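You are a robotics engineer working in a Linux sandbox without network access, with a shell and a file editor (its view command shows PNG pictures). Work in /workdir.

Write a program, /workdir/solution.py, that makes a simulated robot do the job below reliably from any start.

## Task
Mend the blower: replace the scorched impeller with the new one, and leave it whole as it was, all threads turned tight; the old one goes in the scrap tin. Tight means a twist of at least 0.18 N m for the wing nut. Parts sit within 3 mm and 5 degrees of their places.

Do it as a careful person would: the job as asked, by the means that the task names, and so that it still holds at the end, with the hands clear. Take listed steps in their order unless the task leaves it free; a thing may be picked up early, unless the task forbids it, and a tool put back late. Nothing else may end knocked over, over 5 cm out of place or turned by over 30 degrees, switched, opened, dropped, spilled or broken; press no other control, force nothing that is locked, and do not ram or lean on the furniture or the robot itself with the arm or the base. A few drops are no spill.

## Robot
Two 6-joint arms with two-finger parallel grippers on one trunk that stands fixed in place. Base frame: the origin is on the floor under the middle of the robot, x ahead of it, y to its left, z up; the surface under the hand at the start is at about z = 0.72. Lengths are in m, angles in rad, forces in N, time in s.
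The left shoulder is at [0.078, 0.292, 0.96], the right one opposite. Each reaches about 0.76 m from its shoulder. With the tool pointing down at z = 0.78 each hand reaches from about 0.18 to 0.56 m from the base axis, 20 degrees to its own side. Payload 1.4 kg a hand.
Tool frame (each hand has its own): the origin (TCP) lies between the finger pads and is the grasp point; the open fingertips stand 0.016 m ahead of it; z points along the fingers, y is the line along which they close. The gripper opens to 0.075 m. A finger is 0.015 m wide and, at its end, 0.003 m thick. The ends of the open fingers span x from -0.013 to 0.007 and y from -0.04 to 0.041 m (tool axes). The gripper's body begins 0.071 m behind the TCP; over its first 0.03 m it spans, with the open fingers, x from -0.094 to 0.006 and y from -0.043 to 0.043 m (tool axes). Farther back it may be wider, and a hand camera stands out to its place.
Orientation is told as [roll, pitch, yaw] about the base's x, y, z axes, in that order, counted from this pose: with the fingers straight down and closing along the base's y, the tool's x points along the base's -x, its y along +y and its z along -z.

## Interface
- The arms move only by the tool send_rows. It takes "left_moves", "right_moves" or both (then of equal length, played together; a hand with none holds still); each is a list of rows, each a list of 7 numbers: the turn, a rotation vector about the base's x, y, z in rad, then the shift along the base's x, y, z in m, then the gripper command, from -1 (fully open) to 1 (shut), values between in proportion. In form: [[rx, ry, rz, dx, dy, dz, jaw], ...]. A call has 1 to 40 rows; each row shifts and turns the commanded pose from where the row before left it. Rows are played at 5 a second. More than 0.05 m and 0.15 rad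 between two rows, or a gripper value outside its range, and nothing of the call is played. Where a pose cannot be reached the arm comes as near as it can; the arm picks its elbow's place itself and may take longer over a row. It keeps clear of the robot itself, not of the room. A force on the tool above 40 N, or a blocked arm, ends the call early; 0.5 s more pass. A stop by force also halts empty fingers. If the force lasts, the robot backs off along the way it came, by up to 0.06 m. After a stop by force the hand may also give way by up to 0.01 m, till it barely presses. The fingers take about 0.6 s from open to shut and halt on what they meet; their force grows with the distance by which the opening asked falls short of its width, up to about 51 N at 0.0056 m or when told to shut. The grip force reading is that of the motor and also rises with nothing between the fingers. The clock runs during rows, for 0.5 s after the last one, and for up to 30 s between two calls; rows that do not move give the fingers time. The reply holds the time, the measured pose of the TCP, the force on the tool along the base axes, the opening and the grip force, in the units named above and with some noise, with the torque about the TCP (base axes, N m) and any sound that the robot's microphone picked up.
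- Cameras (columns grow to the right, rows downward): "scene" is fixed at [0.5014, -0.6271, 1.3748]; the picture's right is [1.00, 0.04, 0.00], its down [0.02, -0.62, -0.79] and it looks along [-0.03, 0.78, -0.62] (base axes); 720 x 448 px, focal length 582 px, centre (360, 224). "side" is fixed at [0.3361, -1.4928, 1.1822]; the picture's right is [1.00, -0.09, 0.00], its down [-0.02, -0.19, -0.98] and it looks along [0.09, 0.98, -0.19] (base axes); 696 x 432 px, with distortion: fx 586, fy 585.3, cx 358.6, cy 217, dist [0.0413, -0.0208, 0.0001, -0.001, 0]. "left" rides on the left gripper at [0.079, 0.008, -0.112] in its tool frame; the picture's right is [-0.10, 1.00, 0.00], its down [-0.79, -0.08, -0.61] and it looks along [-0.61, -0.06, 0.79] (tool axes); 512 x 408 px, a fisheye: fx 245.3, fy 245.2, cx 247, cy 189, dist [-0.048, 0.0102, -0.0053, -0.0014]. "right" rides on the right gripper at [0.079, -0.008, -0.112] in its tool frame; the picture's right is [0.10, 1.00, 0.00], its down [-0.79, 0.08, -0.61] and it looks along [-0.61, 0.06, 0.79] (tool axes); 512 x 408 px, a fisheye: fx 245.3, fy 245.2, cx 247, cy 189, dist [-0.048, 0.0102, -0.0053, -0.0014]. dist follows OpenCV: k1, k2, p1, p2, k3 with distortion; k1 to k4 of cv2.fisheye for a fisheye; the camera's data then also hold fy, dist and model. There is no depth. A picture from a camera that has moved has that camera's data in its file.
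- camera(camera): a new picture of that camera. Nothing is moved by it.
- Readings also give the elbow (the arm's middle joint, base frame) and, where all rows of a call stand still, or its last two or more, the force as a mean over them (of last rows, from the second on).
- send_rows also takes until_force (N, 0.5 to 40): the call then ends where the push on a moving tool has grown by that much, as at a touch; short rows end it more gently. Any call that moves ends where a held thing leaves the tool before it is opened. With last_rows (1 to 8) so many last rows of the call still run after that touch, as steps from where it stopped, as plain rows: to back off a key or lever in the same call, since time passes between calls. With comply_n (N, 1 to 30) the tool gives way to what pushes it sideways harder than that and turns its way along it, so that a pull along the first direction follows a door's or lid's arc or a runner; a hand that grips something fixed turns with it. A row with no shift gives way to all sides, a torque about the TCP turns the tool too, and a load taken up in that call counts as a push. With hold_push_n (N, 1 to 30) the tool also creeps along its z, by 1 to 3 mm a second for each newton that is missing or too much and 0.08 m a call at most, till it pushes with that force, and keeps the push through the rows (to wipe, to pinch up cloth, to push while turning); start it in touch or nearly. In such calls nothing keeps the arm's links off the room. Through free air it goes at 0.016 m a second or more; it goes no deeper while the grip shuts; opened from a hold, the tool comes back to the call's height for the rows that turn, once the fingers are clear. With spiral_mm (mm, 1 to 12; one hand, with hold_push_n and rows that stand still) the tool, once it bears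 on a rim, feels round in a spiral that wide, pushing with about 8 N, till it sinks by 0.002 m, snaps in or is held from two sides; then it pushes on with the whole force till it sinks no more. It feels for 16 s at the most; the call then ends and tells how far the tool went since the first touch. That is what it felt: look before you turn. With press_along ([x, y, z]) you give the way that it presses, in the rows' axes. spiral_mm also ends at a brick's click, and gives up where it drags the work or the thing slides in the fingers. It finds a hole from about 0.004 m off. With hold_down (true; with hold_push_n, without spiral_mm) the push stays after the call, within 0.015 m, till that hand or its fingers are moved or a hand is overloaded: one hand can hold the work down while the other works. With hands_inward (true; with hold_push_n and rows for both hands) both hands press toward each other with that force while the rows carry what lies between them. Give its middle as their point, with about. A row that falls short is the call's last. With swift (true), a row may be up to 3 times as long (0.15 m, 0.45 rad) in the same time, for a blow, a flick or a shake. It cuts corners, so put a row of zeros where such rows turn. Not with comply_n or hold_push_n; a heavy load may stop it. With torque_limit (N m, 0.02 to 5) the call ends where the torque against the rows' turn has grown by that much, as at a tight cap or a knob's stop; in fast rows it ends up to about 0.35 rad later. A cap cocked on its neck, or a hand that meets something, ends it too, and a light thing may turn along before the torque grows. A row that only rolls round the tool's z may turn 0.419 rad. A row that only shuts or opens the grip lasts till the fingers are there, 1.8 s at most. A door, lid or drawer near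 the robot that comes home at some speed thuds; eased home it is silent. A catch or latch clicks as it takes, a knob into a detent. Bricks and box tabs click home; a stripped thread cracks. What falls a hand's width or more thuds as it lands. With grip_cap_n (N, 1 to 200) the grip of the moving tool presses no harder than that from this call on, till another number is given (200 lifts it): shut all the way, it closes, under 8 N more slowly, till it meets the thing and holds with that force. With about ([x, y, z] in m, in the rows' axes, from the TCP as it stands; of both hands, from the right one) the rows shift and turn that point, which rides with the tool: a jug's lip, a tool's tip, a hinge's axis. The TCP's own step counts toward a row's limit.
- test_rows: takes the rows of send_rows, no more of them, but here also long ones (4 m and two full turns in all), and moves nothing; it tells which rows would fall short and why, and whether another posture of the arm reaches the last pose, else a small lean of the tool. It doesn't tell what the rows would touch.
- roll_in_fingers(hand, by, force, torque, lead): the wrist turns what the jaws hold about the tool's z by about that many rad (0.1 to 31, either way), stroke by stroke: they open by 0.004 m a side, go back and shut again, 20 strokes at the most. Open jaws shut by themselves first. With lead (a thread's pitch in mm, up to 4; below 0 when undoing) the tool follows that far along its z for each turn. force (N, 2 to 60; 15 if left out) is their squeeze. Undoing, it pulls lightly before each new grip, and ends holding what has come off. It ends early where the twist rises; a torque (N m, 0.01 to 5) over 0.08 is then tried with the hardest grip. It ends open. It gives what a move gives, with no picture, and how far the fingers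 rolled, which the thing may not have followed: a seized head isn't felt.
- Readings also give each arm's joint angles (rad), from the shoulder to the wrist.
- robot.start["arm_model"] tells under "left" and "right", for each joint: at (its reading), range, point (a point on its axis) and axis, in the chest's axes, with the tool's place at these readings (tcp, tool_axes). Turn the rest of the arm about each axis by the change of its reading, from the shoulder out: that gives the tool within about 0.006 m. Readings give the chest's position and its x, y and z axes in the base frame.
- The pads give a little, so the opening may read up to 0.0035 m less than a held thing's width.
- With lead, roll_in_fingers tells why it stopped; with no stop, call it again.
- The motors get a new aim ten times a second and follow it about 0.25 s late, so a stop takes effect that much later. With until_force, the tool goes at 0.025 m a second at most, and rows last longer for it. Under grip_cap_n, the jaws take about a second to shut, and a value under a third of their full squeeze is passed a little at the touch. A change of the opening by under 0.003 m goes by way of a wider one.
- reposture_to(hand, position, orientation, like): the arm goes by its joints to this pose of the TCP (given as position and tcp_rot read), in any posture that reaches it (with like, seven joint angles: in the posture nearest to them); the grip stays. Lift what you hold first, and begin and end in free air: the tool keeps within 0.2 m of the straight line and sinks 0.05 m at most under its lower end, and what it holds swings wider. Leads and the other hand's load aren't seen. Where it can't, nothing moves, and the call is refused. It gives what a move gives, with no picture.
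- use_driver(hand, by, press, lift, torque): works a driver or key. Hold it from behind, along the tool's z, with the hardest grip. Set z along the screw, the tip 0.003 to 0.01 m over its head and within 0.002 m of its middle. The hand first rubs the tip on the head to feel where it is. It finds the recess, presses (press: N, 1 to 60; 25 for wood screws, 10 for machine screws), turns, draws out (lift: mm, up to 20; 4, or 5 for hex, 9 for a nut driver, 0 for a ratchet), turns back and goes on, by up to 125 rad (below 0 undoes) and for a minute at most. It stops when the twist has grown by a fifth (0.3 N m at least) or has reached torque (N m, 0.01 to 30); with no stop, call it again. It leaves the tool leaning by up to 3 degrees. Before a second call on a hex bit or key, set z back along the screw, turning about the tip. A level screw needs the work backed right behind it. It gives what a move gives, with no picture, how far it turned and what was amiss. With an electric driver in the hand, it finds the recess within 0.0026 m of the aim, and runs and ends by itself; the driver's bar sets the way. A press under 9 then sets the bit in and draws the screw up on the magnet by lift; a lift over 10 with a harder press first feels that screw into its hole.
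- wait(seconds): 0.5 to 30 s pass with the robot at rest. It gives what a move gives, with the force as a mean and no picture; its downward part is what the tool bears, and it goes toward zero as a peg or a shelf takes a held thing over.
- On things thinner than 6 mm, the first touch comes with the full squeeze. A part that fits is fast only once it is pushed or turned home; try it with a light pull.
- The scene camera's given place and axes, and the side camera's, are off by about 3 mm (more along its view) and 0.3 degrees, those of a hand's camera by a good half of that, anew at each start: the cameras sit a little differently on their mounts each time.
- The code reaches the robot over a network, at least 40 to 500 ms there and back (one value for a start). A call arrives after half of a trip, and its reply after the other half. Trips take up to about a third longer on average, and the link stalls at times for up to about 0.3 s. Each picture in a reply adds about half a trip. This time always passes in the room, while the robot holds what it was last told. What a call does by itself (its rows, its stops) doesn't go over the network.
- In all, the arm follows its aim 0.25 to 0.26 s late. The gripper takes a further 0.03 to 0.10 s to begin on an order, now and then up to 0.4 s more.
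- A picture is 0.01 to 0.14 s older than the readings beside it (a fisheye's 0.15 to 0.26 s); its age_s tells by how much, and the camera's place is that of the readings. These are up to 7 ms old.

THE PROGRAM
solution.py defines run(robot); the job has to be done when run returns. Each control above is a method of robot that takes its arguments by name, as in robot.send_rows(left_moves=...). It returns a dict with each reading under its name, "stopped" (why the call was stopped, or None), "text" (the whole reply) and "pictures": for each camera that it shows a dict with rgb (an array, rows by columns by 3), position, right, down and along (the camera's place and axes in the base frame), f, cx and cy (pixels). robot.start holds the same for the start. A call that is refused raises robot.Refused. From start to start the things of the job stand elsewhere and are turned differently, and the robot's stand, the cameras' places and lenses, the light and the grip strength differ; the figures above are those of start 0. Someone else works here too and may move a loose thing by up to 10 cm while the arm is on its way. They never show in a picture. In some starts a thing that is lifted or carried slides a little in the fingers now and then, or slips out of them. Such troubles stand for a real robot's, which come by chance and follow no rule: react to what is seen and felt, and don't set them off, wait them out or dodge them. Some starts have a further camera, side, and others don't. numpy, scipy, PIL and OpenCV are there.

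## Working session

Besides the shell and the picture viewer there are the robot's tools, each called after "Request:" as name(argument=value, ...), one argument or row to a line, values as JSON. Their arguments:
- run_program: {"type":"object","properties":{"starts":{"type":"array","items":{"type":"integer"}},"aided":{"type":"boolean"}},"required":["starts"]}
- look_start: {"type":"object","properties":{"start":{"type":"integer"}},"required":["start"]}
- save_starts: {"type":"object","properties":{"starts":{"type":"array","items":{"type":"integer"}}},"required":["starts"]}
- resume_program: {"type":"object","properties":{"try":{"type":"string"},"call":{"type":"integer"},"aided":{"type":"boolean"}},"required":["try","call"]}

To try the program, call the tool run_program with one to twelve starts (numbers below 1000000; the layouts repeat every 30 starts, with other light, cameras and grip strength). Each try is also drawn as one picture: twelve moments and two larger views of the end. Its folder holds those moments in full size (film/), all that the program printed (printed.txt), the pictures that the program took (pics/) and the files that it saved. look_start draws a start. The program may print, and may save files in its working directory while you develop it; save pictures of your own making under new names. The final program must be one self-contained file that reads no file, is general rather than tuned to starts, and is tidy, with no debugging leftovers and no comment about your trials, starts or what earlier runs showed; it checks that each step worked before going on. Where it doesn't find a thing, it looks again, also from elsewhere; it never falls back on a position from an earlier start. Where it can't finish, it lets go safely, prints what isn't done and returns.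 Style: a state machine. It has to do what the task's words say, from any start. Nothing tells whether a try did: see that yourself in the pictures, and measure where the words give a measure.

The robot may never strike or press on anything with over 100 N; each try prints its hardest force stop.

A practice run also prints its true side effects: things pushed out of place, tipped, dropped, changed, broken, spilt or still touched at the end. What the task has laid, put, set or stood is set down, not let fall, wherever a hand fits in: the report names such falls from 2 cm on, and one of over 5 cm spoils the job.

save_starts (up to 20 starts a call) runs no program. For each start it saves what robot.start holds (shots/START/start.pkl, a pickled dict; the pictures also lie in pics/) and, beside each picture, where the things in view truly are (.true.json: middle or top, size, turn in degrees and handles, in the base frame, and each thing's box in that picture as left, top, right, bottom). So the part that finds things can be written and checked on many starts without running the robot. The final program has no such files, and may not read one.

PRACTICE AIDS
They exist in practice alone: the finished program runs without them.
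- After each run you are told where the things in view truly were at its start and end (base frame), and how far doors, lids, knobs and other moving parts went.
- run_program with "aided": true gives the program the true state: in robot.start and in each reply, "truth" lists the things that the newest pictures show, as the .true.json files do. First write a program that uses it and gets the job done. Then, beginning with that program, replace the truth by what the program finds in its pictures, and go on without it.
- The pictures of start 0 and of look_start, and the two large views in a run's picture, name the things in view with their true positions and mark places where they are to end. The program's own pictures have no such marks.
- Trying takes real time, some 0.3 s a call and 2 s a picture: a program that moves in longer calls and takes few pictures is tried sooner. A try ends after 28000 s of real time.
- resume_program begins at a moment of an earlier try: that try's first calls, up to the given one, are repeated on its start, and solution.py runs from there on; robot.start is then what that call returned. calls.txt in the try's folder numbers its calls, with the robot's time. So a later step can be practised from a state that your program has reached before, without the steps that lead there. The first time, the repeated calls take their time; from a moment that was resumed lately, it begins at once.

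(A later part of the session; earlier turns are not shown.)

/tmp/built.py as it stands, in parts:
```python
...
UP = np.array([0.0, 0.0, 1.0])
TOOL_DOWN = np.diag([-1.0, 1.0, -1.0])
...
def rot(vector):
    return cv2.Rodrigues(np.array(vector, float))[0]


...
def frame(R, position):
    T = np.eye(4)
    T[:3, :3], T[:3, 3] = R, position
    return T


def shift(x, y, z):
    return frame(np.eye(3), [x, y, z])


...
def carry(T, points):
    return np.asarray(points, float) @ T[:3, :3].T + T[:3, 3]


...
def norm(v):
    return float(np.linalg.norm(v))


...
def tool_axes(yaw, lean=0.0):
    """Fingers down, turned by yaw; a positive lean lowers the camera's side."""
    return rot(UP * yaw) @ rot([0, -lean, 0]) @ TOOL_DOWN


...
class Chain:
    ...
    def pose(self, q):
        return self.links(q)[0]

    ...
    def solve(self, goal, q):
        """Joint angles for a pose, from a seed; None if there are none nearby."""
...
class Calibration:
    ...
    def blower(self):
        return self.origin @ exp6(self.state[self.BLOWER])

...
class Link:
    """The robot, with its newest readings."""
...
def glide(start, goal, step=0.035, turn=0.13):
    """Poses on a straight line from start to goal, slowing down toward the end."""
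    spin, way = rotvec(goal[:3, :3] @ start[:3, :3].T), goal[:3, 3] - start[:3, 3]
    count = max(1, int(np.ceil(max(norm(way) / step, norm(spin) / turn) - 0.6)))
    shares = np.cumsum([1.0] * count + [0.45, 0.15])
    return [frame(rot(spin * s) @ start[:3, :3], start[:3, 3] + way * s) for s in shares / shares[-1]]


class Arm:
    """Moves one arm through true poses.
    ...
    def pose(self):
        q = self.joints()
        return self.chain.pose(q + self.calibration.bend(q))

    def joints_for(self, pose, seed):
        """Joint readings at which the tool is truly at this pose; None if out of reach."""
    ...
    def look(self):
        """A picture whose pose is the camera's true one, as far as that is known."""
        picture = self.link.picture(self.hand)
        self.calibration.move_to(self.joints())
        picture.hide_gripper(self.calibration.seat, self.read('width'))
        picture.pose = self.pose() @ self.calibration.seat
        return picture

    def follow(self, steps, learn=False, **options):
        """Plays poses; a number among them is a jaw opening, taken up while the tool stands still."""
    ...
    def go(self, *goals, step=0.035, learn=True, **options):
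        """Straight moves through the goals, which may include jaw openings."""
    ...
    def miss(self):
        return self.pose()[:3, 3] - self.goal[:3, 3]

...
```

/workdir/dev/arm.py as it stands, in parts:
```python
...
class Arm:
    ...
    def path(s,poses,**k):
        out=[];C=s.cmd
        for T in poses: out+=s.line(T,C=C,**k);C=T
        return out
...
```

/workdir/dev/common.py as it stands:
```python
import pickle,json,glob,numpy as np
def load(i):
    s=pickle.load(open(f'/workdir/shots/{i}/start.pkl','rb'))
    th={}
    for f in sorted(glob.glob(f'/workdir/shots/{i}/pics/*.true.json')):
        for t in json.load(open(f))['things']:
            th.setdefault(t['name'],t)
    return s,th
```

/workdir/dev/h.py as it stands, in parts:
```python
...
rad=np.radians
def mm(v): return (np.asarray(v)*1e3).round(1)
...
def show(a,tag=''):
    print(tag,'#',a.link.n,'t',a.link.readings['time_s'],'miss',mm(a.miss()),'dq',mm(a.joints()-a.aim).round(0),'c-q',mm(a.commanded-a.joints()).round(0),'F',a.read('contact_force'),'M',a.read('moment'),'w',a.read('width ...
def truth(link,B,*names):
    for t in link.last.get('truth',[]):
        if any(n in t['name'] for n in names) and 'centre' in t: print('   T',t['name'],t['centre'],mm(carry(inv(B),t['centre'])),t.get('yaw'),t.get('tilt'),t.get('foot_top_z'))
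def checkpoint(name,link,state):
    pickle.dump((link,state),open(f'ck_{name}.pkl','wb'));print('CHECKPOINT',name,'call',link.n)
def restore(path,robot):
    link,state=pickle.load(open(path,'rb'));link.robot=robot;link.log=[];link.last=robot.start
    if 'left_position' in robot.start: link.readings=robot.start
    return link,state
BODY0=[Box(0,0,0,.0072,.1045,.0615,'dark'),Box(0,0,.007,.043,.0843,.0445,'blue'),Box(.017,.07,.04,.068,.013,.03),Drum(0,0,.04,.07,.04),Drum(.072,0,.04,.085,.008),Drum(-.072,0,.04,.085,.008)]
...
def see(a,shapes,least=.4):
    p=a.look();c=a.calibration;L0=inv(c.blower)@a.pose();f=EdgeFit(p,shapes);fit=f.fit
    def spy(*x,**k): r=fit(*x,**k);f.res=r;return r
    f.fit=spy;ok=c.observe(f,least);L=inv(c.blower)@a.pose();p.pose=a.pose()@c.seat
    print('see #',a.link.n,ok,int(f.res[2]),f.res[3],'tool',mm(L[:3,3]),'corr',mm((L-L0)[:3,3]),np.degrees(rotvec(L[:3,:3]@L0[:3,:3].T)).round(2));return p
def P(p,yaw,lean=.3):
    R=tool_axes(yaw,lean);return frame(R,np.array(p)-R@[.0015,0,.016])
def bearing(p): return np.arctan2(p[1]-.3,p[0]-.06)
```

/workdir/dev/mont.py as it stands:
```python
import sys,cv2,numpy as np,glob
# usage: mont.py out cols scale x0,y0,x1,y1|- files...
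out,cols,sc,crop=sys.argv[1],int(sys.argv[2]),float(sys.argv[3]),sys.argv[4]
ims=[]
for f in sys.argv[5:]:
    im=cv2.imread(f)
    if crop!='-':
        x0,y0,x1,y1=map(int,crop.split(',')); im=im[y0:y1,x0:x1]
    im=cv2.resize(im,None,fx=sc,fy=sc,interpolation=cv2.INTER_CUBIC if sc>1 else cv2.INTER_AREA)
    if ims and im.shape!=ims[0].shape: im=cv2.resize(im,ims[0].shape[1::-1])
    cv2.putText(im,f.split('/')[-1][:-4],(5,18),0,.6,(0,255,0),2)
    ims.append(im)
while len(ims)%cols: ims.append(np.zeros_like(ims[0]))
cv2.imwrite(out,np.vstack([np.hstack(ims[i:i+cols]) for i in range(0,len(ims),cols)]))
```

View /tmp/a.png

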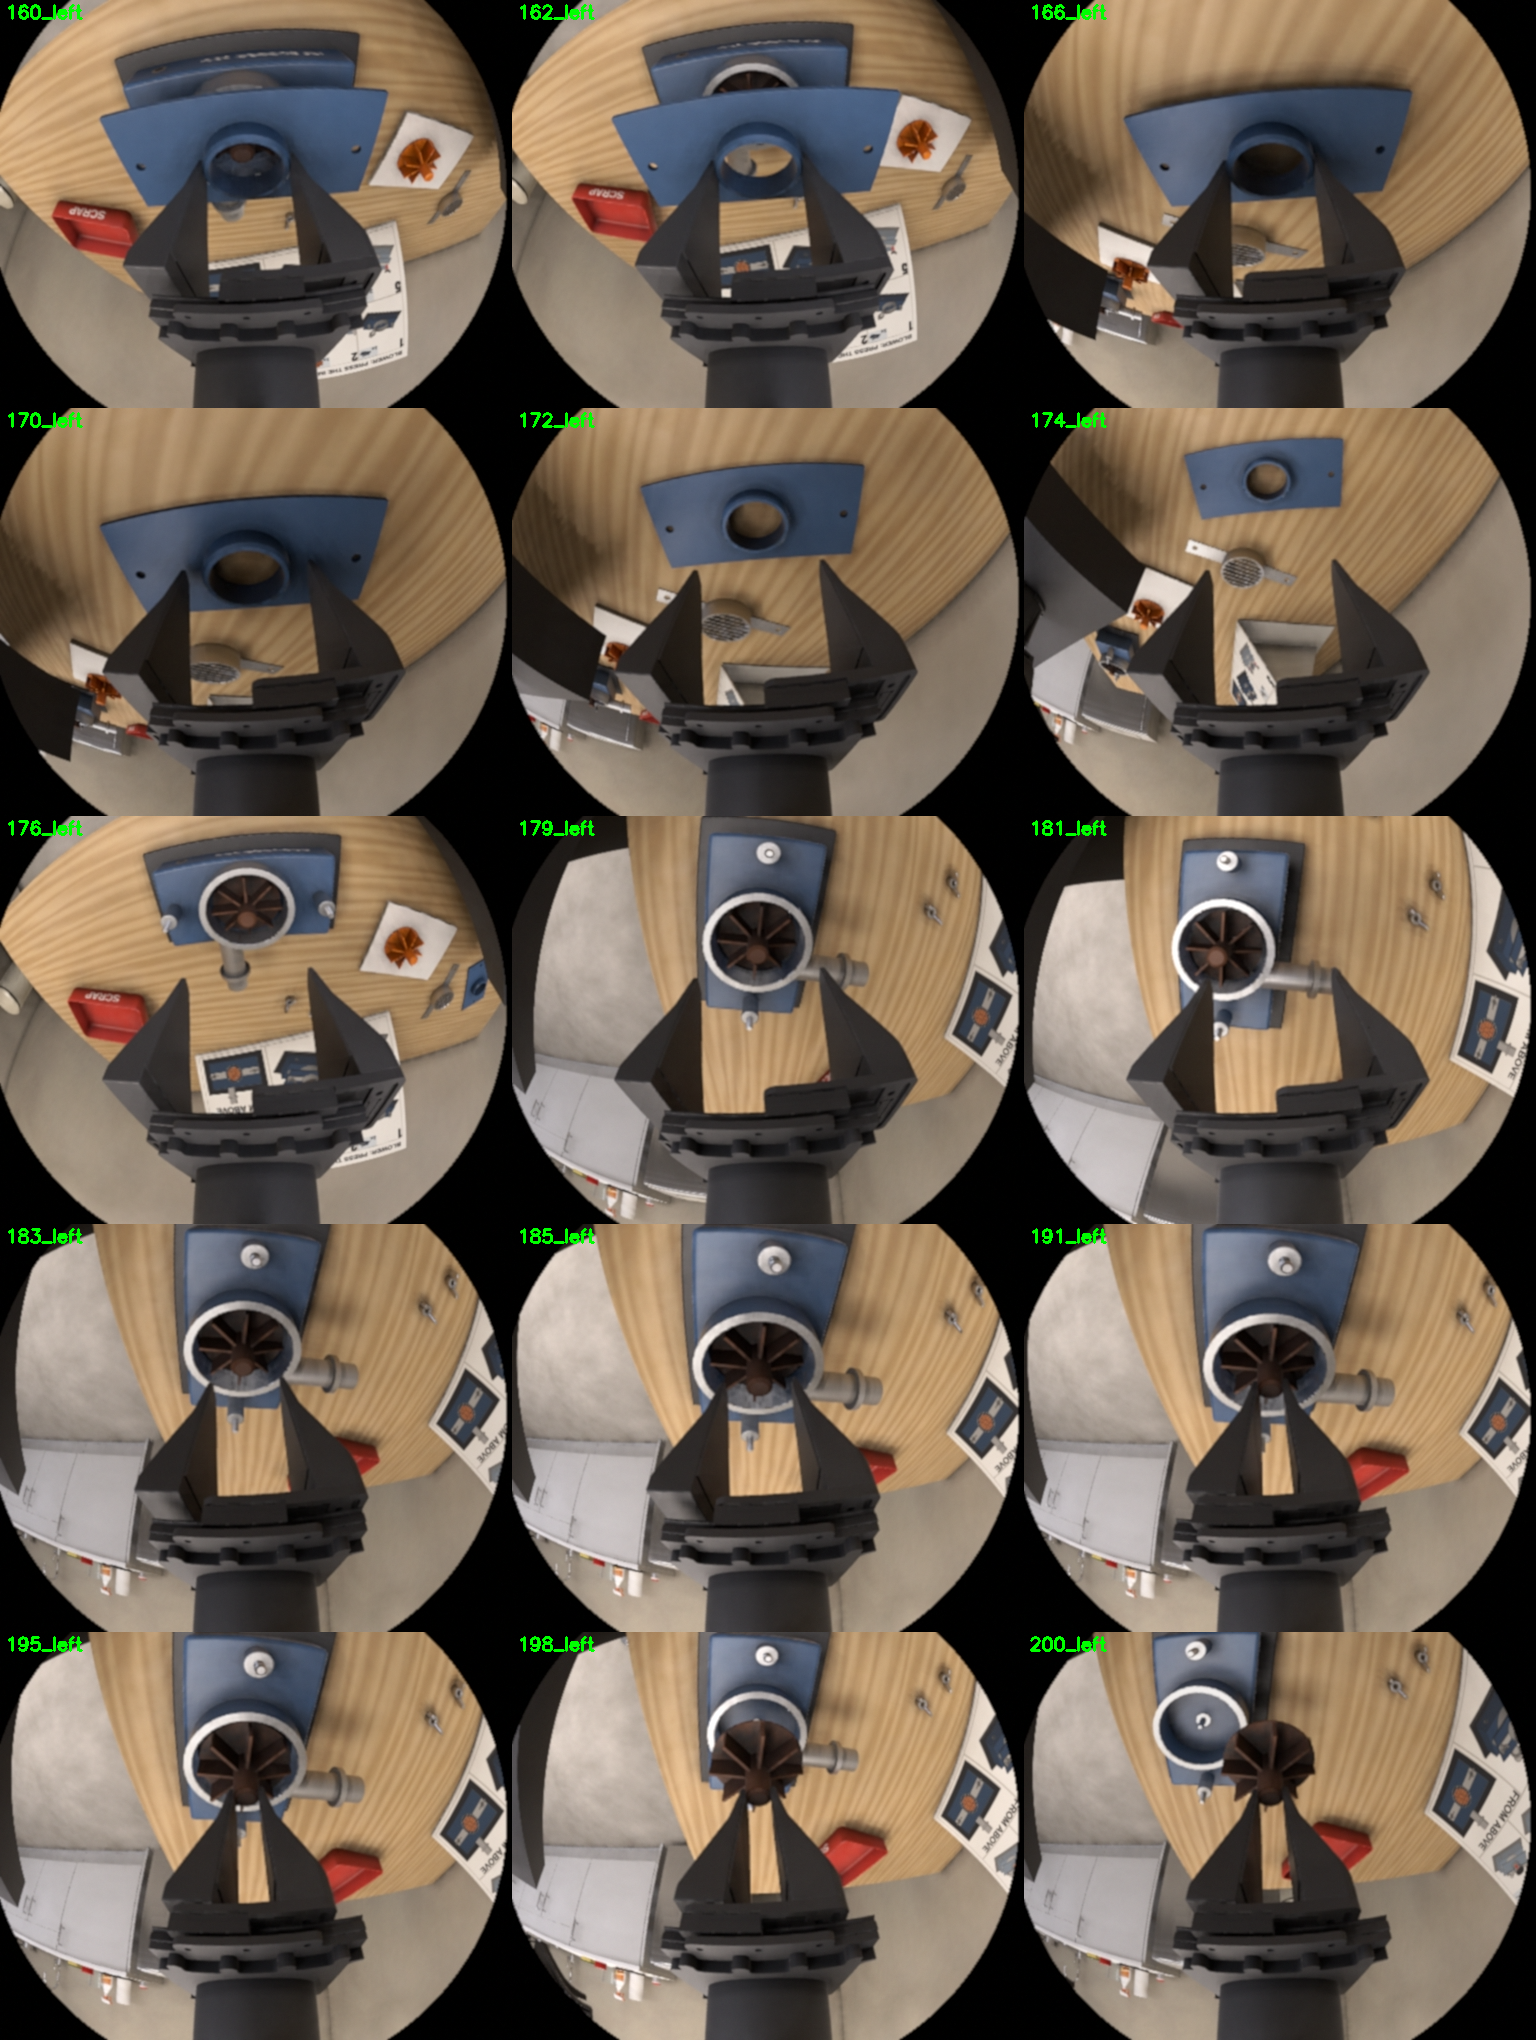

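```bash
cd /workdir; cat > dev/reach1.py <<'E'
from h import *
from common import load
class Rb: pass
def arms(s):
    rb=Rb();rb.start=s;l=Link(rb);return Arm(l,'left'),Arm(l,'right')
if __name__=='__main__':
  s,th=load(0);a,r=arms(s)
  print(a.chain.points,a.chain.limits,a.chain.zero)
  for i in range(30):
    s,th=load(i);a,r=arms(s)
    t=[x for f in glob.glob(f'/workdir/shots/{i}/pics/*.true.json') for x in __import__('json').load(open(f))['things'] if x['name']=='scrap tin' and 'top' in x][0]
    c=np.array(t['top']);B=np.array(th['blue fan cover']['centre']);by=rad(th['blue fan cover']['yaw'])
    out=[]
    for arm in (a,r):
        base=arm.chain.points[0];d=c[:2]-base[:2];f=np.arctan2(d[1],d[0])
        for roll in (0,np.pi/2,-np.pi/2):
            best=None
            for tilt in np.arange(0,1.6,.05):
                R=rot(UP*f)@rot([0,-tilt,0])@rot(UP*roll)@TOOL_DOWN
                z=R[:,2];cen=c+[0,0,.032*np.sin(tilt)+.02*np.cos(tilt)+.005]-np.r_[d/norm(d),0]*.015
                T=frame(R,cen-z*.025)
                q=arm.chain.zero.copy();ok=True
                for X in glide(arm.chain.pose(q),T,.03,.1):
                    q2=arm.chain.solve(X,q)
                    if q2 is not None:q=q2
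                if arm.joints_for(T,q) is not None: best=round(np.degrees(tilt));break
            out.append(best)
    nuts=[B[:2]+sx*np.array([np.cos(by),np.sin(by)]) for sx in(-.072,.072)]
    print(i,'B',B[:2],round(np.degrees(by)),'tin',c[:2],out,'nutL',[round(norm(n-a.chain.points[0][:2]),3) for n in nuts],'nutR',[round(norm(n-r.chain.points[0][:2]),3) for n in nuts],'imp',th['impeller']['centre'][:2] if 'impeller' in th else None)
E
cd dev; python3 reach1.py
```

```text
[[0.0599 0.3001 0.9191]
 [0.0782 0.2919 0.96  ]
 [0.095  0.2844 1.2234]
 [0.3224 0.1829 1.2633]
 [0.3586 0.1668 1.1894]
 [0.3226 0.1828 1.154 ]] [[-2.5831 -1.5359  0.0349 -1.5359  0.0349 -2.0595]
 [ 3.0194  2.0595  3.0543  1.5359  3.1067  2.0595]] [0.4192 0.07   1.582  1.4879 1.5683 0.4157]
0 B [0.464 0.07 ] -47 tin [ 0.69  -0.074] [54, 46, 46, 37, 29, 29] nutL [0.397, 0.534] nutR [0.552, 0.553] imp [0.323, 0.318]
1 B [0.418 0.037] -58 tin [ 0.696 -0.02 ] [49, 40, 40, 43, 34, 34] nutL [0.378, 0.512] nutR [0.511, 0.483] imp [0.325, 0.247]
2 B [0.361 0.096] -51 tin [0.624 0.031] [29, 20, 20, 34, 26, 26] nutL [0.295, 0.433] nutR [0.519, 0.485] imp [0.299, 0.378]
3 B [0.478 0.171] -14 tin [0.74  0.047] [52, 43, 43, 63, 57, 57] nutL [0.365, 0.509] nutR [0.6, 0.666] imp [0.35, 0.483]
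4 B [0.475 0.162] -24 tin [0.725 0.078] [46, 37, 37, 63, 57, 57] nutL [0.366, 0.509] nutR [0.603, 0.647] imp [0.329, 0.31]
5 B [0.496 0.189] -19 tin [0.728 0.041] [49, 40, 40, 60, 52, 52] nutL [0.378, 0.522] nutR [0.631, 0.686] imp [0.323, 0.476]
6 B [0.523 0.122] -110 tin [ 0.612 -0.165] [52, 43, 43, 14, 6, 6] nutL [0.5, 0.502] nutR [0.691, 0.564] imp [0.621, 0.383]
7 B [0.386 0.048] -22 tin [ 0.656 -0.026] [40, 32, 32, 34, 26, 26] nutL [0.343, 0.482] nutR [0.456, 0.507] imp [0.363, 0.322]
8 B [0.339 0.057] -52 tin [ 0.657 -0.036] [40, 32, 32, 34, 26, 26] nutL [0.299, 0.441] nutR [0.476, 0.441] imp [0.27, 0.284]
9 B [0.473 0.152] -22 tin [ 0.703 -0.003] [49, 40, 40, 46, 37, 37] nutL [0.367, 0.511] nutR [0.591, 0.641] imp [0.319, 0.316]
10 B [0.38 0.05] -27 tin [ 0.644 -0.029] [37, 29, 29, 32, 23, 23] nutL [0.336, 0.477] nutR [0.46, 0.498] imp [0.272, 0.206]
11 B [0.54  0.101] -113 tin [ 0.607 -0.147] [46, 37, 37, 14, 6, 6] nutL [0.525, 0.524] nutR [0.69, 0.562] imp [0.596, 0.321]
12 B [0.374 0.096] -36 tin [0.716 0.037] [46, 37, 37, 54, 46, 46] nutL [0.302, 0.446] nutR [0.507, 0.513] imp [0.331, 0.302]
13 B [0.401 0.019] -31 tin [ 0.684 -0.048] [49, 40, 40, 37, 29, 29] nutL [0.371, 0.513] nutR [0.453, 0.492] imp [0.326, 0.35]
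14 B [0.427 0.104] -18 tin [ 0.64  -0.023] [37, 29, 29, 32, 23, 23] nutL [0.345, 0.487] nutR [0.52, 0.579] imp [0.227, 0.393]
15 B [0.396 0.052] -18 tin [ 0.696 -0.048] [52, 43, 43, 40, 32, 32] nutL [0.35, 0.486] nutR [0.46, 0.522] imp [0.327, 0.375]
16 B [0.414 0.024] -41 tin [ 0.666 -0.044] [43, 34, 34, 34, 26, 26] nutL [0.377, 0.521] nutR [0.477, 0.493] imp [0.354, 0.346]
17 B [0.391 0.001] -60 tin [ 0.674 -0.05 ] [46, 37, 37, 37, 29, 29] nutL [0.378, 0.515] nutR [0.468, 0.438] imp [0.354, 0.285]
18 B [0.391 0.011] -41 tin [ 0.704 -0.047] [54, 46, 46, 43, 34, 34] nutL [0.367, 0.511] nutR [0.453, 0.467] imp [0.334, 0.275]
19 B [0.482 0.119] -22 tin [ 0.71  -0.023] [52, 43, 43, 46, 37, 37] nutL [0.387, 0.531] nutR [0.57, 0.626] imp [0.379, 0.343]
20 B [0.415 0.099] -48 tin [ 0.668 -0.04 ] [43, 34, 34, 34, 26, 26] nutL [0.34, 0.477] nutR [0.547, 0.531] imp [0.308, 0.372]
21 B [0.389 0.017] -19 tin [ 0.714 -0.021] [52, 43, 43, 49, 40, 40] nutL [0.368, 0.501] nutR [0.429, 0.494] imp [0.299, 0.218]
22 B [0.4   0.133] -34 tin [0.678 0.027] [40, 32, 32, 46, 37, 37] nutL [0.307, 0.45] nutR [0.55, 0.56] imp [0.265, 0.424]
23 B [0.416 0.09 ] -78 tin [ 0.687 -0.066] [52, 43, 43, 37, 29, 29] nutL [0.369, 0.465] nutR [0.573, 0.49] imp [0.326, 0.388]
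24 B [0.551 0.125] -95 tin [ 0.628 -0.155] [52, 43, 43, 20, 11, 11] nutL [0.508, 0.544] nutR [0.703, 0.6] imp [0.416, 0.096]
25 B [0.407 0.044] -16 tin [ 0.687 -0.019] [46, 37, 37, 43, 34, 34] nutL [0.365, 0.499] nutR [0.458, 0.527] imp [0.284, 0.214]
26 B [0.431 0.077] -72 tin [ 0.705 -0.042] [52, 46, 46, 43, 34, 34] nutL [0.382, 0.49] nutR [0.566, 0.5] imp [0.318, 0.343]
27 B [0.443 0.036] 3 tin [ 0.683 -0.055] [49, 40, 40, 37, 29, 29] nutL [0.41, 0.524] nutR [0.455, 0.568] imp [0.285, 0.269]
28 B [0.394 0.099] -57 tin [ 0.647 -0.024] [37, 29, 29, 32, 23, 23] nutL [0.327, 0.456] nutR [0.546, 0.504] imp [0.333, 0.388]
29 B [0.4   0.085] -35 tin [0.674 0.034] [37, 29, 29, 46, 37, 37] nutL [0.33, 0.474] nutR [0.511, 0.527] imp [0.322, 0.418]
```

```bash
cd /workdir/dev; cat > reach2.py <<'E'
from reach1 import *
s,th=load(0);a,r=arms(s);base=a.chain.points[0];f=-.6
for z in(.798,.725):
 for lean in(0,.2,.3,.4,.5,.6):
  out=[]
  for roll in np.radians([-115,-93,-60,-30,0,30,60,93,115]):
    q=a.chain.zero.copy();best=None
    for X in glide(a.chain.pose(q),P([base[0]+.4*np.cos(f),base[1]+.4*np.sin(f),z],f+roll,lean),.03,.1):
        q2=a.chain.solve(X,q)
        if q2 is not None:q=q2
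    for d in np.arange(.4,.7,.002):
        q=a.joints_for(P([base[0]+d*np.cos(f),base[1]+d*np.sin(f),z],f+roll,lean),q)
        if q is None:break
        best=(round(d,3));ql=q
    out.append(best)
  print(z,lean,out,ql)
E
python3 reach2.py; grep -n "short" /workdir/runs/*/calls.txt | head; head -c 1500 /workdir/runs/012_start8/calls.txt
```

```text
0.798 0 [np.float64(0.544), np.float64(0.526), np.float64(0.502), np.float64(0.486), np.float64(0.48), np.float64(0.486), np.float64(0.502), np.float64(0.526), np.float64(0.544)] [0.5212 1.3181 0.3806 1.4429 1.5709 1.9287]
0.798 0.2 [np.float64(0.522), np.float64(0.524), np.float64(0.528), np.float64(0.53), np.float64(0.532), np.float64(0.53), np.float64(0.528), np.float64(0.524), np.float64(0.522)] [0.585  1.2894 0.4179 1.517  1.7531 2.    ]
0.798 0.3 [None, np.float64(0.522), np.float64(0.54), np.float64(0.554), np.float64(0.558), np.float64(0.554), np.float64(0.54), np.float64(0.522), None] [0.6195 1.2834 0.4294 1.4511 1.87   1.6464]
0.798 0.4 [None, np.float64(0.52), np.float64(0.554), np.float64(0.576), np.float64(0.584), np.float64(0.576), np.float64(0.554), np.float64(0.52), None] [0.6553 1.3102 0.3835 1.4933 1.9684 1.6879]
0.798 0.5 [None, np.float64(0.516), np.float64(0.566), np.float64(0.598), np.float64(0.61), np.float64(0.598), np.float64(0.566), np.float64(0.516), None] [0.6908 1.317  0.3857 1.5168 2.0652 1.734 ]
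0.798 0.6 [None, np.float64(0.508), np.float64(0.576), np.float64(0.62), np.float64(0.636), np.float64(0.62), np.float64(0.576), np.float64(0.508), None] [0.7266 1.2732 0.4975 1.4923 2.1599 1.787 ]
0.725 0 [np.float64(0.552), np.float64(0.534), np.float64(0.51), np.float64(0.494), np.float64(0.488), np.float64(0.494), np.float64(0.51), np.float64(0.534), np.float64(0.552)] [0.5224 1.4533 0.3962 1.2922 1.5709 1.9298]
0.725 0.2 [np.float64(0.532), np.float64(0.534), np.float64(0.538), np.float64(0.54), np.float64(0.54), np.float64(0.54), np.float64(0.538), np.float64(0.534), np.float64(0.532)] [0.5853 1.457  0.3682 1.3993 1.7531 2.0003]
0.725 0.3 [None, np.float64(0.532), np.float64(0.55), np.float64(0.562), np.float64(0.566), np.float64(0.562), np.float64(0.55), np.float64(0.532), None] [0.6192 1.4481 0.3857 1.33   1.8701 1.646 ]
0.725 0.4 [None, np.float64(0.528), np.float64(0.562), np.float64(0.584), np.float64(0.592), np.float64(0.584), np.float64(0.562), np.float64(0.528), None] [0.6545 1.4348 0.4208 1.3311 1.9684 1.687 ]
0.725 0.5 [None, np.float64(0.524), np.float64(0.574), np.float64(0.606), np.float64(0.618), np.float64(0.606), np.float64(0.574), np.float64(0.524), None] [0.6895 1.4533 0.3989 1.3666 2.0654 1.7325]
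0.725 0.6 [None, np.float64(0.518), np.float64(0.584), np.float64(0.626), np.float64(0.642), np.float64(0.626), np.float64(0.584), np.float64(0.518), None] [0.7242 1.4605 0.4079 1.393  2.1602 1.7841]
1 2.6 s send_rows
2 5.1 s send_rows
3 5.3 s camera
4 8.5 s send_rows
5 8.7 s camera
6 13.8 s send_rows
7 13.9 s camera
8 17.8 s send_rows
9 18.0 s camera
10 20.2 s send_rows
11 20.3 s camera
12 21.7 s send_rows
13 22.7 s send_rows
14 23.8 s send_rows
15 24.9 s send_rows
16 26.0 s send_rows
17 28.1 s send_rows
18 34.9 s send_rows
19 35.0 s camera
20 43.6 s send_rows
21 51.9 s send_rows
22 60.2 s send_rows
23 68.9 s send_rows
24 69.1 s camera
25 77.6 s send_rows
26 86.0 s send_rows
27 94.7 s send_rows
28 103.1 s send_rows
29 103.2 s camera
30 111.8 s send_rows
31 120.5 s send_rows
32 123.6 s send_rows
33 124.8 s send_rows
34 131.3 s send_rows
35 134.4 s send_rows
36 135.7 s send_rows
37 137.4 s send_rows
38 141.1 s send_rows
39 141.2 s camera
40 144.8 s send_rows
41 144.9 s camera
42 146.6 s send_rows
43 148.1 s send_rows
44 149.6 s send_rows
45 151.1 s send_rows
46 151.2 s camera
47 153.2 s send_rows
48 155.9 s send_rows
49 156.1 s camera
50 158.1 s send_rows
51 158.3 s camera
52 159.7 s send_rows
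53 160.7 s send_rows
54 161.8 s send_rows
55 162.9 s send_rows
56 164.0 s send_rows
57 165.7 s send_rows
58 171.8 s send_rows
59 172.0 s camera
60 180.5 s send_rows
61 188.8 s send_rows
62 197.1 s send_rows
63 205.4 s send_rows
64 205.6 s camera
65 214.5 s send_rows
66 222.8 s send_rows
67 231.1 s send_rows
68 239.6 s send_rows
69 239.8 s camera
70 248.5 s send_rows
71 256.8 s send_rows
72 259.9 s send_rows
73 261.2 s send_rows
74 267.5 s send_rows
75 270.6 s send_rows
76 271.9 s sen
```

```bash
cd /workdir; cat > solution.py <<'E'
import sys; sys.path.insert(0,'/workdir/dev')
from h import *
def tr(link,name):
    return [t for t in link.last.get('truth',[]) if t['name']==name and 'centre' in t]
def run(robot):
    sys.stdout=open('out.txt','w',1)
    link,(a,r)=restore('/workdir/runs/012_start8/ck_old_up.pkl',robot);c=a.calibration
    def PB(p,yaw,lean=.3): return P(carry(c.blower,p),yaw,lean)
    def pic(): a.look();print('pic',link.n)
    try:
        f=bearing(c.blower[:3,3])
        tin=np.array([.657,-.036,.724]);g=bearing(tin);out=np.array([np.cos(g),np.sin(g),0])
        def over(h,tilt,roll=np.pi/2):
            R=rot(UP*g)@rot([0,-tilt,0]);p=tin-out*.01+UP*(.032*np.sin(tilt)+h)+R@[0,0,.029]
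            R=R@tool_axes(roll,.2);return frame(R,p-R@[.0015,0,.016])
        a.go(PB([0,.02,.17],g+np.pi/2,.2));show(a);see(a,BODY0)
        a.go(over(.09,.7));show(a,'over tin');pic();truth(link,c.blower,'scorched','tin')
        for h in(.02,.008,0,-.005,-.01):
            a.go(over(h,.7),learn=h>.01);show(a,f'down {h}');pic();truth(link,c.blower,'scorched')
            if a.miss()[2]>.004: break
        a.follow([.03]);pic();truth(link,c.blower,'scorched','tin')
        a.go(shift(*(UP*.04-out*.03))@a.goal,over(.1,.7));pic();truth(link,c.blower,'scorched','tin')
        a.go(PB([0,0,.14],g+np.pi/2,.2),.075);see(a,BODY0)
        a.go(PB([0,0,.10],f,.2));see(a,BODY0)
        a.go(PB([0,0,.07],f,.2),.04);see(a,BODY0)
        a.go(PB([0,0,.10],f-1.2,.2));see(a,BODY0)
        a.go(PB([0,0,.15],f,.2));see(a,BODY0)
        checkpoint('tin',link,(a,r))
        imp=np.array([.27,.284,.728]);g=bearing(imp)
        for h,y in((.13,g),(.08,g+1.),(.08,g-1.),(.06,g)):
            a.go(P(imp+UP*h,y,.2));show(a);see(a,BODY0);truth(link,c.blower,'impeller')
        a.go(P(imp+UP*.029,g,.2),step=.012);show(a);pic()
        a.follow([0.],grip_cap_n=200);show(a,'grip');pic();truth(link,c.blower,'impeller')
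        a.go(P(imp+UP*.15,g,.2));show(a);pic();truth(link,c.blower,'impeller')
        a.go(PB([0,0,.14],f,.2));show(a);see(a,BODY0);truth(link,c.blower,'impeller')
        a.go(PB([0,0,.115],f,.2));show(a);see(a,BODY0);truth(link,c.blower,'impeller')
        checkpoint('new_over',link,(a,r))
        t=tr(link,'impeller')[0];off=(c.blower[:3,3]-t['centre'])*[1,1,0];print('off',mm(off))
        G=shift(*off)@a.pose()
        for h in(.01,.015,.02,.025,.03,.035,.04,.045,.05,.06):
            a.follow([shift(0,0,-h)@G]*2);show(a,f'down {h}');pic();truth(link,c.blower,'impeller')
            if 'click' in link.log[-2][2]['text']: break
        a.follow([a.pose(),.04]);a.go(PB([0,0,.12],f,.2));see(a,BODY0);truth(link,c.blower,'impeller','body')
        checkpoint('new_on',link,(a,r))
    finally: pickle.dump(link.log,open('log.pkl','wb'))
E
```

```text
(no output)
```

Request:
resume_program(
  try="012_start8",
  call=167,
  aided=true,
)

```text
start 8: the program ran to its end; ended at 475 s after 69 calls; force stops 0; side effects: none; picture: runs/013_start8/film.png
truly, at the start (base frame, m): blower body middle [0.354, 0.069, 0.762], turned -52.0 degrees; blue fan cover middle [0.339, 0.057, 0.799], turned -52.0 degrees; finger guard middle [0.339, 0.057, 0.804], turned -52.0 degrees; impeller middle [0.27, 0.284, 0.747], turned 74.0 degrees; wing nut middle [0.294, 0.114, 0.805], turned -52.0 degrees; wing nut middle [0.383, 0.001, 0.805], turned -52.0 degrees; scorched impeller middle [0.339, 0.057, 0.787], turned -52.0 degrees; scrap tin top [0.657, -0.036, 0.724], turned -68.0 degrees; spares board middle [0.258, 0.308, 0.724], turned -62.0 degrees; leaflet middle [0.602, 0.366, 0.853], turned -37.0 degrees; scrap tin middle [0.657, -0.036, 0.737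], turned -68.0 degrees
truly, at the end (base frame, m): blower body middle [0.354, 0.069, 0.762], turned -52.0 degrees; blue fan cover middle [0.166, 0.583, 0.729], turned -111.0 degrees; finger guard middle [0.268, 0.494, 0.73], turned -144.0 degrees; impeller middle [0.339, 0.057, 0.787], turned 37.0 degrees; wing nut middle [0.462, 0.219, 0.729], turned 10.0 degrees; wing nut middle [0.45, 0.272, 0.729], turned -25.0 degrees; scorched impeller middle [0.657, -0.04, 0.743], turned 47.0 degrees; scrap tin top [0.658, -0.037, 0.724], turned -68.0 degrees; spares board middle [0.258, 0.308, 0.724], turned -62.0 degrees; scrap tin middle [0.658, -0.037, 0.737], turned -68.0 degrees; leaflet middle [0.602, 0.366, 0.853], turned -37.0 degrees; sauce cup middle [0.573, -0.191, 0.632], turned -45.0 degrees; mustard cup middle [0.633, -0.131, 0.632], turned -45.0 degrees; sauce board middle [0.633, -0.131, 0.614], turned -45.0 degrees; rub tin middle [0.693, -0.071, 0.629], turned -45.0 degrees
```

```bash
cd /workdir; cut -c1-230 runs/013_start8/out.txt; ls runs/013_start8/pics | grep png | tr '\n' ' '
```

```text
 # 168 t 399.6 miss [-0.3 -1.1 -0.8] dq [ 2.  4. -2. -0. -2.  2.] c-q [  2. -15.  -8.   3.  -2.   1.] F [0.4, 0.3, -2.4] M [0.0, -0.02, -0.03] w 0.0142 g 59.0
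see # 169 True 103 160 tool [  1.7  18.6 184.8] corr [ 0.4  1.1 -0.4] [ 0.21 -0.05  0.18]
over tin # 170 t 402.9 miss [0.8 0.2 3. ] dq [-1. -4.  0. -2. -0. -2.] c-q [-2. 13. -9. -4. -4. -6.] F [-1.7, 0.8, 0.2] M [0.0, 0.03, 0.03] w 0.0142 g 59.4
pic 171
   T scorched impeller [0.638, -0.028, 0.855] [251.8 183.9 134.6] 52.0 41 [0.815, 0.894]
   T scrap tin [0.657, -0.036, 0.737] [269.8 194.   16.6] -68.0 0 [0.72, 0.755]
   T rub tin [0.693, -0.071, 0.629] [319.5 200.9 -91.4] -45.0 0 [0.618, 0.64]
down 0.02 # 172 t 404.8 miss [-1.9 -0.7 -1.8] dq [ 2.  0.  4.  0. -3. -1.] c-q [ 2. 10.  0. -5. -1.  4.] F [-6.3, 3.8, 0.4] M [-0.04, -0.05, 0.03] w 0.0142 g 58.9
pic 173
   T scorched impeller [0.637, -0.028, 0.78] [251.2 183.1  59.6] 52.0 40 [0.74, 0.819]
down 0.008 # 174 t 406.6 miss [-1.1  1.2 -1.5] dq [-1.  1. -2. 11.  0.  1.] c-q [ -2.   9.   5. -16.   3.   2.] F [-0.1, -0.1, 1.0] M [0.02, 0.05, 0.0] w 0.0142 g 59.1
pic 175
   T scorched impeller [0.637, -0.027, 0.768] [250.4 183.7  47.6] 52.0 40 [0.728, 0.807]
down 0 # 176 t 408.4 miss [-1.6  1.5 -1.5] dq [-1.  1. -4. 17.  0. -3.] c-q [ -2.   9.   7. -22.   2.  -4.] F [-4.1, 2.3, 1.5] M [-0.02, 0.02, 0.01] w 0.0142 g 59.2
pic 177
   T scorched impeller [0.636, -0.026, 0.759] [249.  183.5  38.6] 52.0 40 [0.72, 0.798]
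down -0.005 # 178 t 410.1 miss [-0.7 -0.3  3.6] dq [ 1. -8. -1. 12.  1. -0.] c-q [  2.  18.   4. -17.   2.   3.] F [-1.9, 1.4, 1.0] M [0.01, 0.0, 0.02] w 0.0142 g 59.5
pic 179
   T scorched impeller [0.638, -0.027, 0.76] [251.  184.5  39.6] 52.0 40 [0.721, 0.799]
down -0.01 # 180 t 411.9 miss [ 1.6 -0.4  8. ] dq [ -0. -14.  -1.   7.   1.   3.] c-q [ -2.  24.   3. -12.  -5.  -0.] F [-3.8, 1.5, 1.9] M [0.03, 0.0, 0.04] w 0.0142 g 59.2
pic 181
   T scorched impeller [0.64, -0.028, 0.759] [253.  185.5  38.6] 52.0 41 [0.72, 0.799]
pic 183
   T scorched impeller [0.657, -0.04, 0.743] [272.9 191.5  22.6] 47.0 0 [0.724, 0.763]
   T scrap tin [0.658, -0.037, 0.737] [271.2 194.1  16.6] -68.0 0 [0.72, 0.755]
   T rub tin [0.693, -0.071, 0.629] [319.5 200.9 -91.4] -45.0 0 [0.618, 0.64]
pic 185
   T scorched impeller [0.657, -0.04, 0.743] [272.9 191.5  22.6] 47.0 0 [0.724, 0.763]
   T scrap tin [0.658, -0.037, 0.737] [271.2 194.1  16.6] -68.0 0 [0.72, 0.755]
   T rub tin [0.693, -0.071, 0.629] [319.5 200.9 -91.4] -45.0 0 [0.618, 0.64]
see # 187 True 136 202 tool [  2.1  -2.1 156.7] corr [0.5 0.7 0.2] [ 0.16 -0.13  0.12]
see # 189 True 98 182 tool [ -2.8   0.9 115.3] corr [-0.7  1.1  0.1] [0.15 0.1  0.13]
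see # 191 True 97 147 tool [-3.  -0.4 85.6] corr [-1.2 -0.1 -1.7] [-0.09  0.28 -0.02]
see # 193 True 76 147 tool [ -1.4   2.5 115.4] corr [-0.5  1.  -0.1] [0.23 0.13 0.01]
see # 195 True 127 169 tool [ -1.3  -0.5 166. ] corr [-0.2 -0.3 -1.1] [-0.17  0.09 -0.06]
CHECKPOINT tin call 195
 # 196 t 436.5 miss [-0.8  0.1  1. ] dq [ 3. -7.  2.  4.  4.  0.] c-q [-6. -5.  3.  1. -9. -8.] F [2.8, -1.2, 0.7] M [0.02, -0.02, 0.02] w 0.0396 g 0.0
see # 197 True 140 219 tool [-223.5   83.5  155.1] corr [-1.3  0.5  0.6] [0.09 0.17 0.1 ]
   T impeller [0.27, 0.284, 0.747] [-221.8   83.9   26.6] 74.0 0 [0.728, 0.767]
   T scorched impeller [0.657, -0.04, 0.743] [271.2 192.   22.6] 47.0 0 [0.724, 0.763]
 # 198 t 439.8 miss [ 0.  -0.3 -1. ] dq [ 1.  6. -0. -3. -1. -2.] c-q [-5.  6.  4. -3.  3.  4.] F [-0.4, 0.4, 1.0] M [-0.03, 0.07, -0.03] w 0.0396 g 0.0
see # 199 True 57 82 tool [-220.7   82.5  102.9] corr [0.4 0.5 0.3] [ 0.21 -0.05 -0.12]
   T impeller [0.27, 0.284, 0.747] [-221.6   83.9   26.6] 74.0 0 [0.728, 0.767]
   T scorched impeller [0.657, -0.04, 0.743] [271.4 192.1  22.6] 47.0 0 [0.724, 0.763]
 # 200 t 444.7 miss [ 0.7 -0.6 -0.5] dq [ 3.  7. -4. -0.  1.  2.] c-q [ -2.   2.  -7.   5.  -7. -10.] F [0.1, 0.0, -1.0] M [0.0, -0.05, 0.01] w 0.0396 g 0.0
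see # 201 True 60 107 tool [-224.4   85.8  102.7] corr [-2.1  1.5 -0.3] [0.31 0.57 0.37]
   T impeller [0.27, 0.284, 0.747] [-221.8   84.2   26.5] 74.0 0 [0.728, 0.767]
   T scorched impeller [0.657, -0.04, 0.743] [271.3 191.7  22.5] 47.0 0 [0.724, 0.763]
 # 202 t 447.9 miss [-0.6  0.3 -0.8] dq [-0.  5. -1.  1.  0. -2.] c-q [-3.  5.  5. -6.  2.  5.] F [-0.3, -0.6, 1.6] M [-0.05, 0.02, -0.01] w 0.0396 g 0.1
see # 203 True 126 179 tool [-220.4   83.2   83.3] corr [3.1 0.6 0.5] [ 0.   -0.59  0.01]
   T impeller [0.27, 0.284, 0.747] [-220.7   85.1   26.3] 74.0 0 [0.728, 0.767]
   T scorched impeller [0.657, -0.04, 0.743] [272.7 191.3  22.3] 47.0 0 [0.724, 0.763]
 # 204 t 450.0 miss [ 0.1  0.2 -0.4] dq [-4. -1.  4. -7. -4. -0.] c-q [-0.  9.  0.  2.  6. -8.] F [0.2, -0.5, 2.2] M [0.0, 0.02, 0.03] w 0.0396 g 0.0
pic 205
grip # 206 t 451.4 miss [-0.5  1.3 -0.8] dq [-1.  2.  3. -5.  5. -2.] c-q [-3.  7.  1. -0. -3. -7.] F [0.1, 0.8, 0.5] M [-0.01, 0.01, 0.02] w 0.0142 g 59.2
pic 207
   T impeller [0.27, 0.287, 0.748] [-223.1   87.    27.3] 74.0 0 [0.728, 0.767]
   T scorched impeller [0.657, -0.04, 0.743] [272.7 191.3  22.3] 47.0 0 [0.724, 0.763]
 # 208 t 453.5 miss [-0.4 -0.  -0.3] dq [-2. -3.  4. -2. -2.  4.] c-q [  3.  -8. -16.   8.  -4.  -2.] F [0.4, -0.2, -1.8] M [-0.01, -0.01, 0.03] w 0.0142 g 59.0
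pic 209
   T impeller [0.271, 0.285, 0.871] [-220.9   86.5  150.3] 74.0 1 [0.851, 0.891]
   T scorched impeller [0.657, -0.04, 0.743] [272.7 191.3  22.3] 47.0 0 [0.724, 0.763]
 # 210 t 456.4 miss [-0.2 -1.   2.6] dq [  1.   0. -11.  12.  -2.   2.] c-q [ -0.   9.  -2.  -6.  -4. -10.] F [-2.3, 2.6, 0.2] M [-0.04, 0.04, 0.01] w 0.0142 g 59.0
see # 211 True 97 173 tool [ -1.8  -0.1 157.7] corr [-0.8  1.1 -0.9] [0.14 0.2  0.18]
   T impeller [0.34, 0.056, 0.856] [  2.2   0.2 135.3] 37.0 0 [0.836, 0.875]
   T scorched impeller [0.657, -0.04, 0.743] [272.8 191.3  22.3] 47.0 0 [0.724, 0.763]
 # 212 t 458.3 miss [-0.3  0.2  2.1] dq [ 1. -7.  1.  3.  2.  1.] c-q [ -2.  16.   3.  -7.  -6. -10.] F [0.0, -0.4, 1.2] M [0.01, 0.0, 0.0] w 0.0142 g 58.6
see # 213 True 114 171 tool [ -1.6  -0.2 133.3] corr [0.3 0.4 0.2] [-0.07 -0.12  0.09]
   T impeller [0.34, 0.056, 0.831] [  2.2   0.3 110.2] 37.0 1 [0.811, 0.851]
   T scorched impeller [0.657, -0.04, 0.743] [272.8 191.3  22.2] 47.0 0 [0.724, 0.763]
CHECKPOINT new_over call 213
off [-1.6  1.6 -0. ]
down 0.01 # 214 t 459.8 miss [-0.7  0.4 -0.4] dq [0. 0. 1. 1. 0. 0.] c-q [ -2.  10.   3.  -7.  -6. -10.] F [1.1, -1.0, 1.0] M [0.03, 0.03, 0.03] w 0.0142 g 58.9
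pic 215
   T impeller [0.338, 0.058, 0.82] [-0.6 -0.1 99.2] 37.0 1 [0.8, 0.84]
   T scorched impeller [0.657, -0.04, 0.743] [272.8 191.3  22.2] 47.0 0 [0.724, 0.763]
down 0.015 # 216 t 461.2 miss [0.1 1.2 0.9] dq [-3. -3.  1.  3. -1. -5.] c-q [-2. 14.  3. -9. -4. -5.] F [0.8, 0.5, 1.1] M [0.03, -0.01, 0.03] w 0.0142 g 58.6
pic 217
   T impeller [0.338, 0.058, 0.817] [-0.6 -0.1 96.2] 37.0 1 [0.797, 0.836]
   T scorched impeller [0.657, -0.04, 0.743] [272.8 191.3  22.2] 47.0 0 [0.724, 0.763]
down 0.02 # 218 t 462.5 miss [-0.4  0.7  1.3] dq [-1. -4.  1.  4.  0.  3.] c-q [  1.  15.   3. -10.   2.   0.] F [0.1, 0.7, 1.5] M [-0.01, 0.01, -0.05] w 0.0142 g 59.1
pic 219
   T impeller [0.338, 0.058, 0.812] [-0.6 -0.1 91.2] 37.0 1 [0.792, 0.832]
   T scorched impeller [0.657, -0.04, 0.743] [272.8 191.3  22.2] 47.0 0 [0.724, 0.763]
down 0.025 # 220 t 463.9 miss [-0.6  0.7  1.2] dq [-0. -5.  2.  4. -1. -2.] c-q [ 1. 15.  2. -9.  3. -7.] F [-0.6, 0.0, 1.1] M [0.03, 0.02, 0.03] w 0.0142 g 59.3
pic 221
   T impeller [0.338, 0.058, 0.807] [-0.6 -0.1 86.2] 37.0 1 [0.787, 0.827]
   T scorched impeller [0.657, -0.04, 0.743] [272.8 191.3  22.2] 47.0 0 [0.724, 0.763]
down 0.03 # 222 t 465.2 miss [-0.5  0.3  1.1] dq [-0. -4.  2.  2.  1.  5.] c-q [ 1. 15.  2. -8.  2. -2.] F [0.2, -0.4, 1.2] M [-0.01, 0.01, -0.02] w 0.0142 g 58.9
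pic 223
   T impeller [0.338, 0.058, 0.802] [-0.6 -0.1 81.2] 37.0 1 [0.782, 0.821]
   T scorched impeller [0.657, -0.04, 0.743] [272.8 191.3  22.2] 47.0 0 [0.724, 0.763]
down 0.035 # 224 t 466.5 miss [-0.2  0.4  0.5] dq [-1. -6.  6. -5. -1. -2.] c-q [ 1. 16. -3. -0.  3. -6.] F [0.2, -0.8, 1.7] M [0.06, 0.03, 0.03] w 0.0142 g 59.7
pic 225
   T impeller [0.338, 0.058, 0.796] [-0.6 -0.1 75.2] 37.0 1 [0.776, 0.816]
   T scorched impeller [0.657, -0.04, 0.743] [272.8 191.3  22.2] 47.0 0 [0.724, 0.763]
down 0.04 # 226 t 467.9 miss [-0.2  0.1 -0.1] dq [ 1. -0.  1. -0.  3.  5.] c-q [ 0. 11.  3. -5. -0. -2.] F [0.5, -0.9, 0.7] M [0.03, 0.08, 0.03] w 0.0142 g 59.1
pic 227
   T impeller [0.339, 0.058, 0.79] [ 0.   0.7 69.2] 37.0 1 [0.77, 0.81]
   T scorched impeller [0.657, -0.04, 0.743] [272.8 191.3  22.2] 47.0 0 [0.724, 0.763]
down 0.045 # 228 t 469.2 miss [0.7 1.  2.3] dq [-4. -6. -2.  7. -3. -4.] c-q [ -0.  16.   6. -13.  -2.  -4.] F [1.2, -2.2, 2.1] M [0.03, -0.01, 0.06] w 0.0142 g 58.8
pic 229
   T impeller [0.339, 0.057, 0.787] [ 0.8  0.1 66.2] 37.0 1 [0.767, 0.807]
   T scorched impeller [0.657, -0.04, 0.743] [272.8 191.3  22.2] 47.0 0 [0.724, 0.763]
   > 230 None ['heard: snap']
down 0.05 # 230 t 470.6 miss [ 0.1 -0.1  6.3] dq [ -0. -14.  -6.  18.  -1.  -1.] c-q [  1.  25.  10. -24.   3.   4.] F [-0.4, 0.2, 4.9] M [0.06, 0.17, -0.02] w 0.0142 g 59.2
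pic 231
   T impeller [0.339, 0.057, 0.787] [ 0.8  0.1 66.2] 37.0 1 [0.767, 0.807]
   T scorched impeller [0.657, -0.04, 0.743] [272.8 191.3  22.2] 47.0 0 [0.724, 0.763]
down 0.06 # 232 t 471.9 miss [ 0.2 -0.2 15.8] dq [ -0. -35. -19.  51.  -1.  -1.] c-q [  1.  45.  23. -57.   3.   4.] F [0.9, -0.5, 13.1] M [0.11, 0.31, -0.04] w 0.0142 g 59.2
pic 233
   T impeller [0.339, 0.057, 0.787] [ 0.8  0.1 66.2] 37.0 0 [0.767, 0.806]
   T scorched impeller [0.657, -0.04, 0.743] [272.8 191.3  22.2] 47.0 0 [0.724, 0.763]
see # 236 True 124 164 tool [ -2.    0.7 133.2] corr [-0.2  0.8 -0.6] [0.03 0.02 0.11]
   T blower body [0.354, 0.069, 0.762] [ 0.6 19.3 41.2] -52.0 0 [0.72, 0.804]
   T impeller [0.339, 0.057, 0.787] [ 0.9  0.1 66.2] 37.0 0 [0.767, 0.806]
   T scorched impeller [0.657, -0.04, 0.743] [272.8 191.4  22.2] 47.0 0 [0.724, 0.763]
CHECKPOINT new_on call 236
201_left.png 203_left.png 205_left.png 207_left.png 209_left.png 211_left.png 213_left.png 215_left.png 217_left.png 220_left.png 222_left.png 224_left.png 226_left.png 228_left.png 230_left.png 232_left.png 235_left.png 237_left.png 239_left.png 241_left.png 243_left.png 245_left.png 247_left.png 249_left.png 251_left.png 253_left.png 255_left.png 258_left.png 260_left.png 262_left.png 264_left.png 266_left.png 268_left.png 270_left.png 273_left.png 
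```

```bash
cd /workdir; P=runs/013_start8/pics; python3 dev/mont.py /tmp/a.png 3 1 - $P/{203,213,217,220,222,224,226,230,232,237,241,245,247,249,258}_left.png
```

```text
(no output)
```

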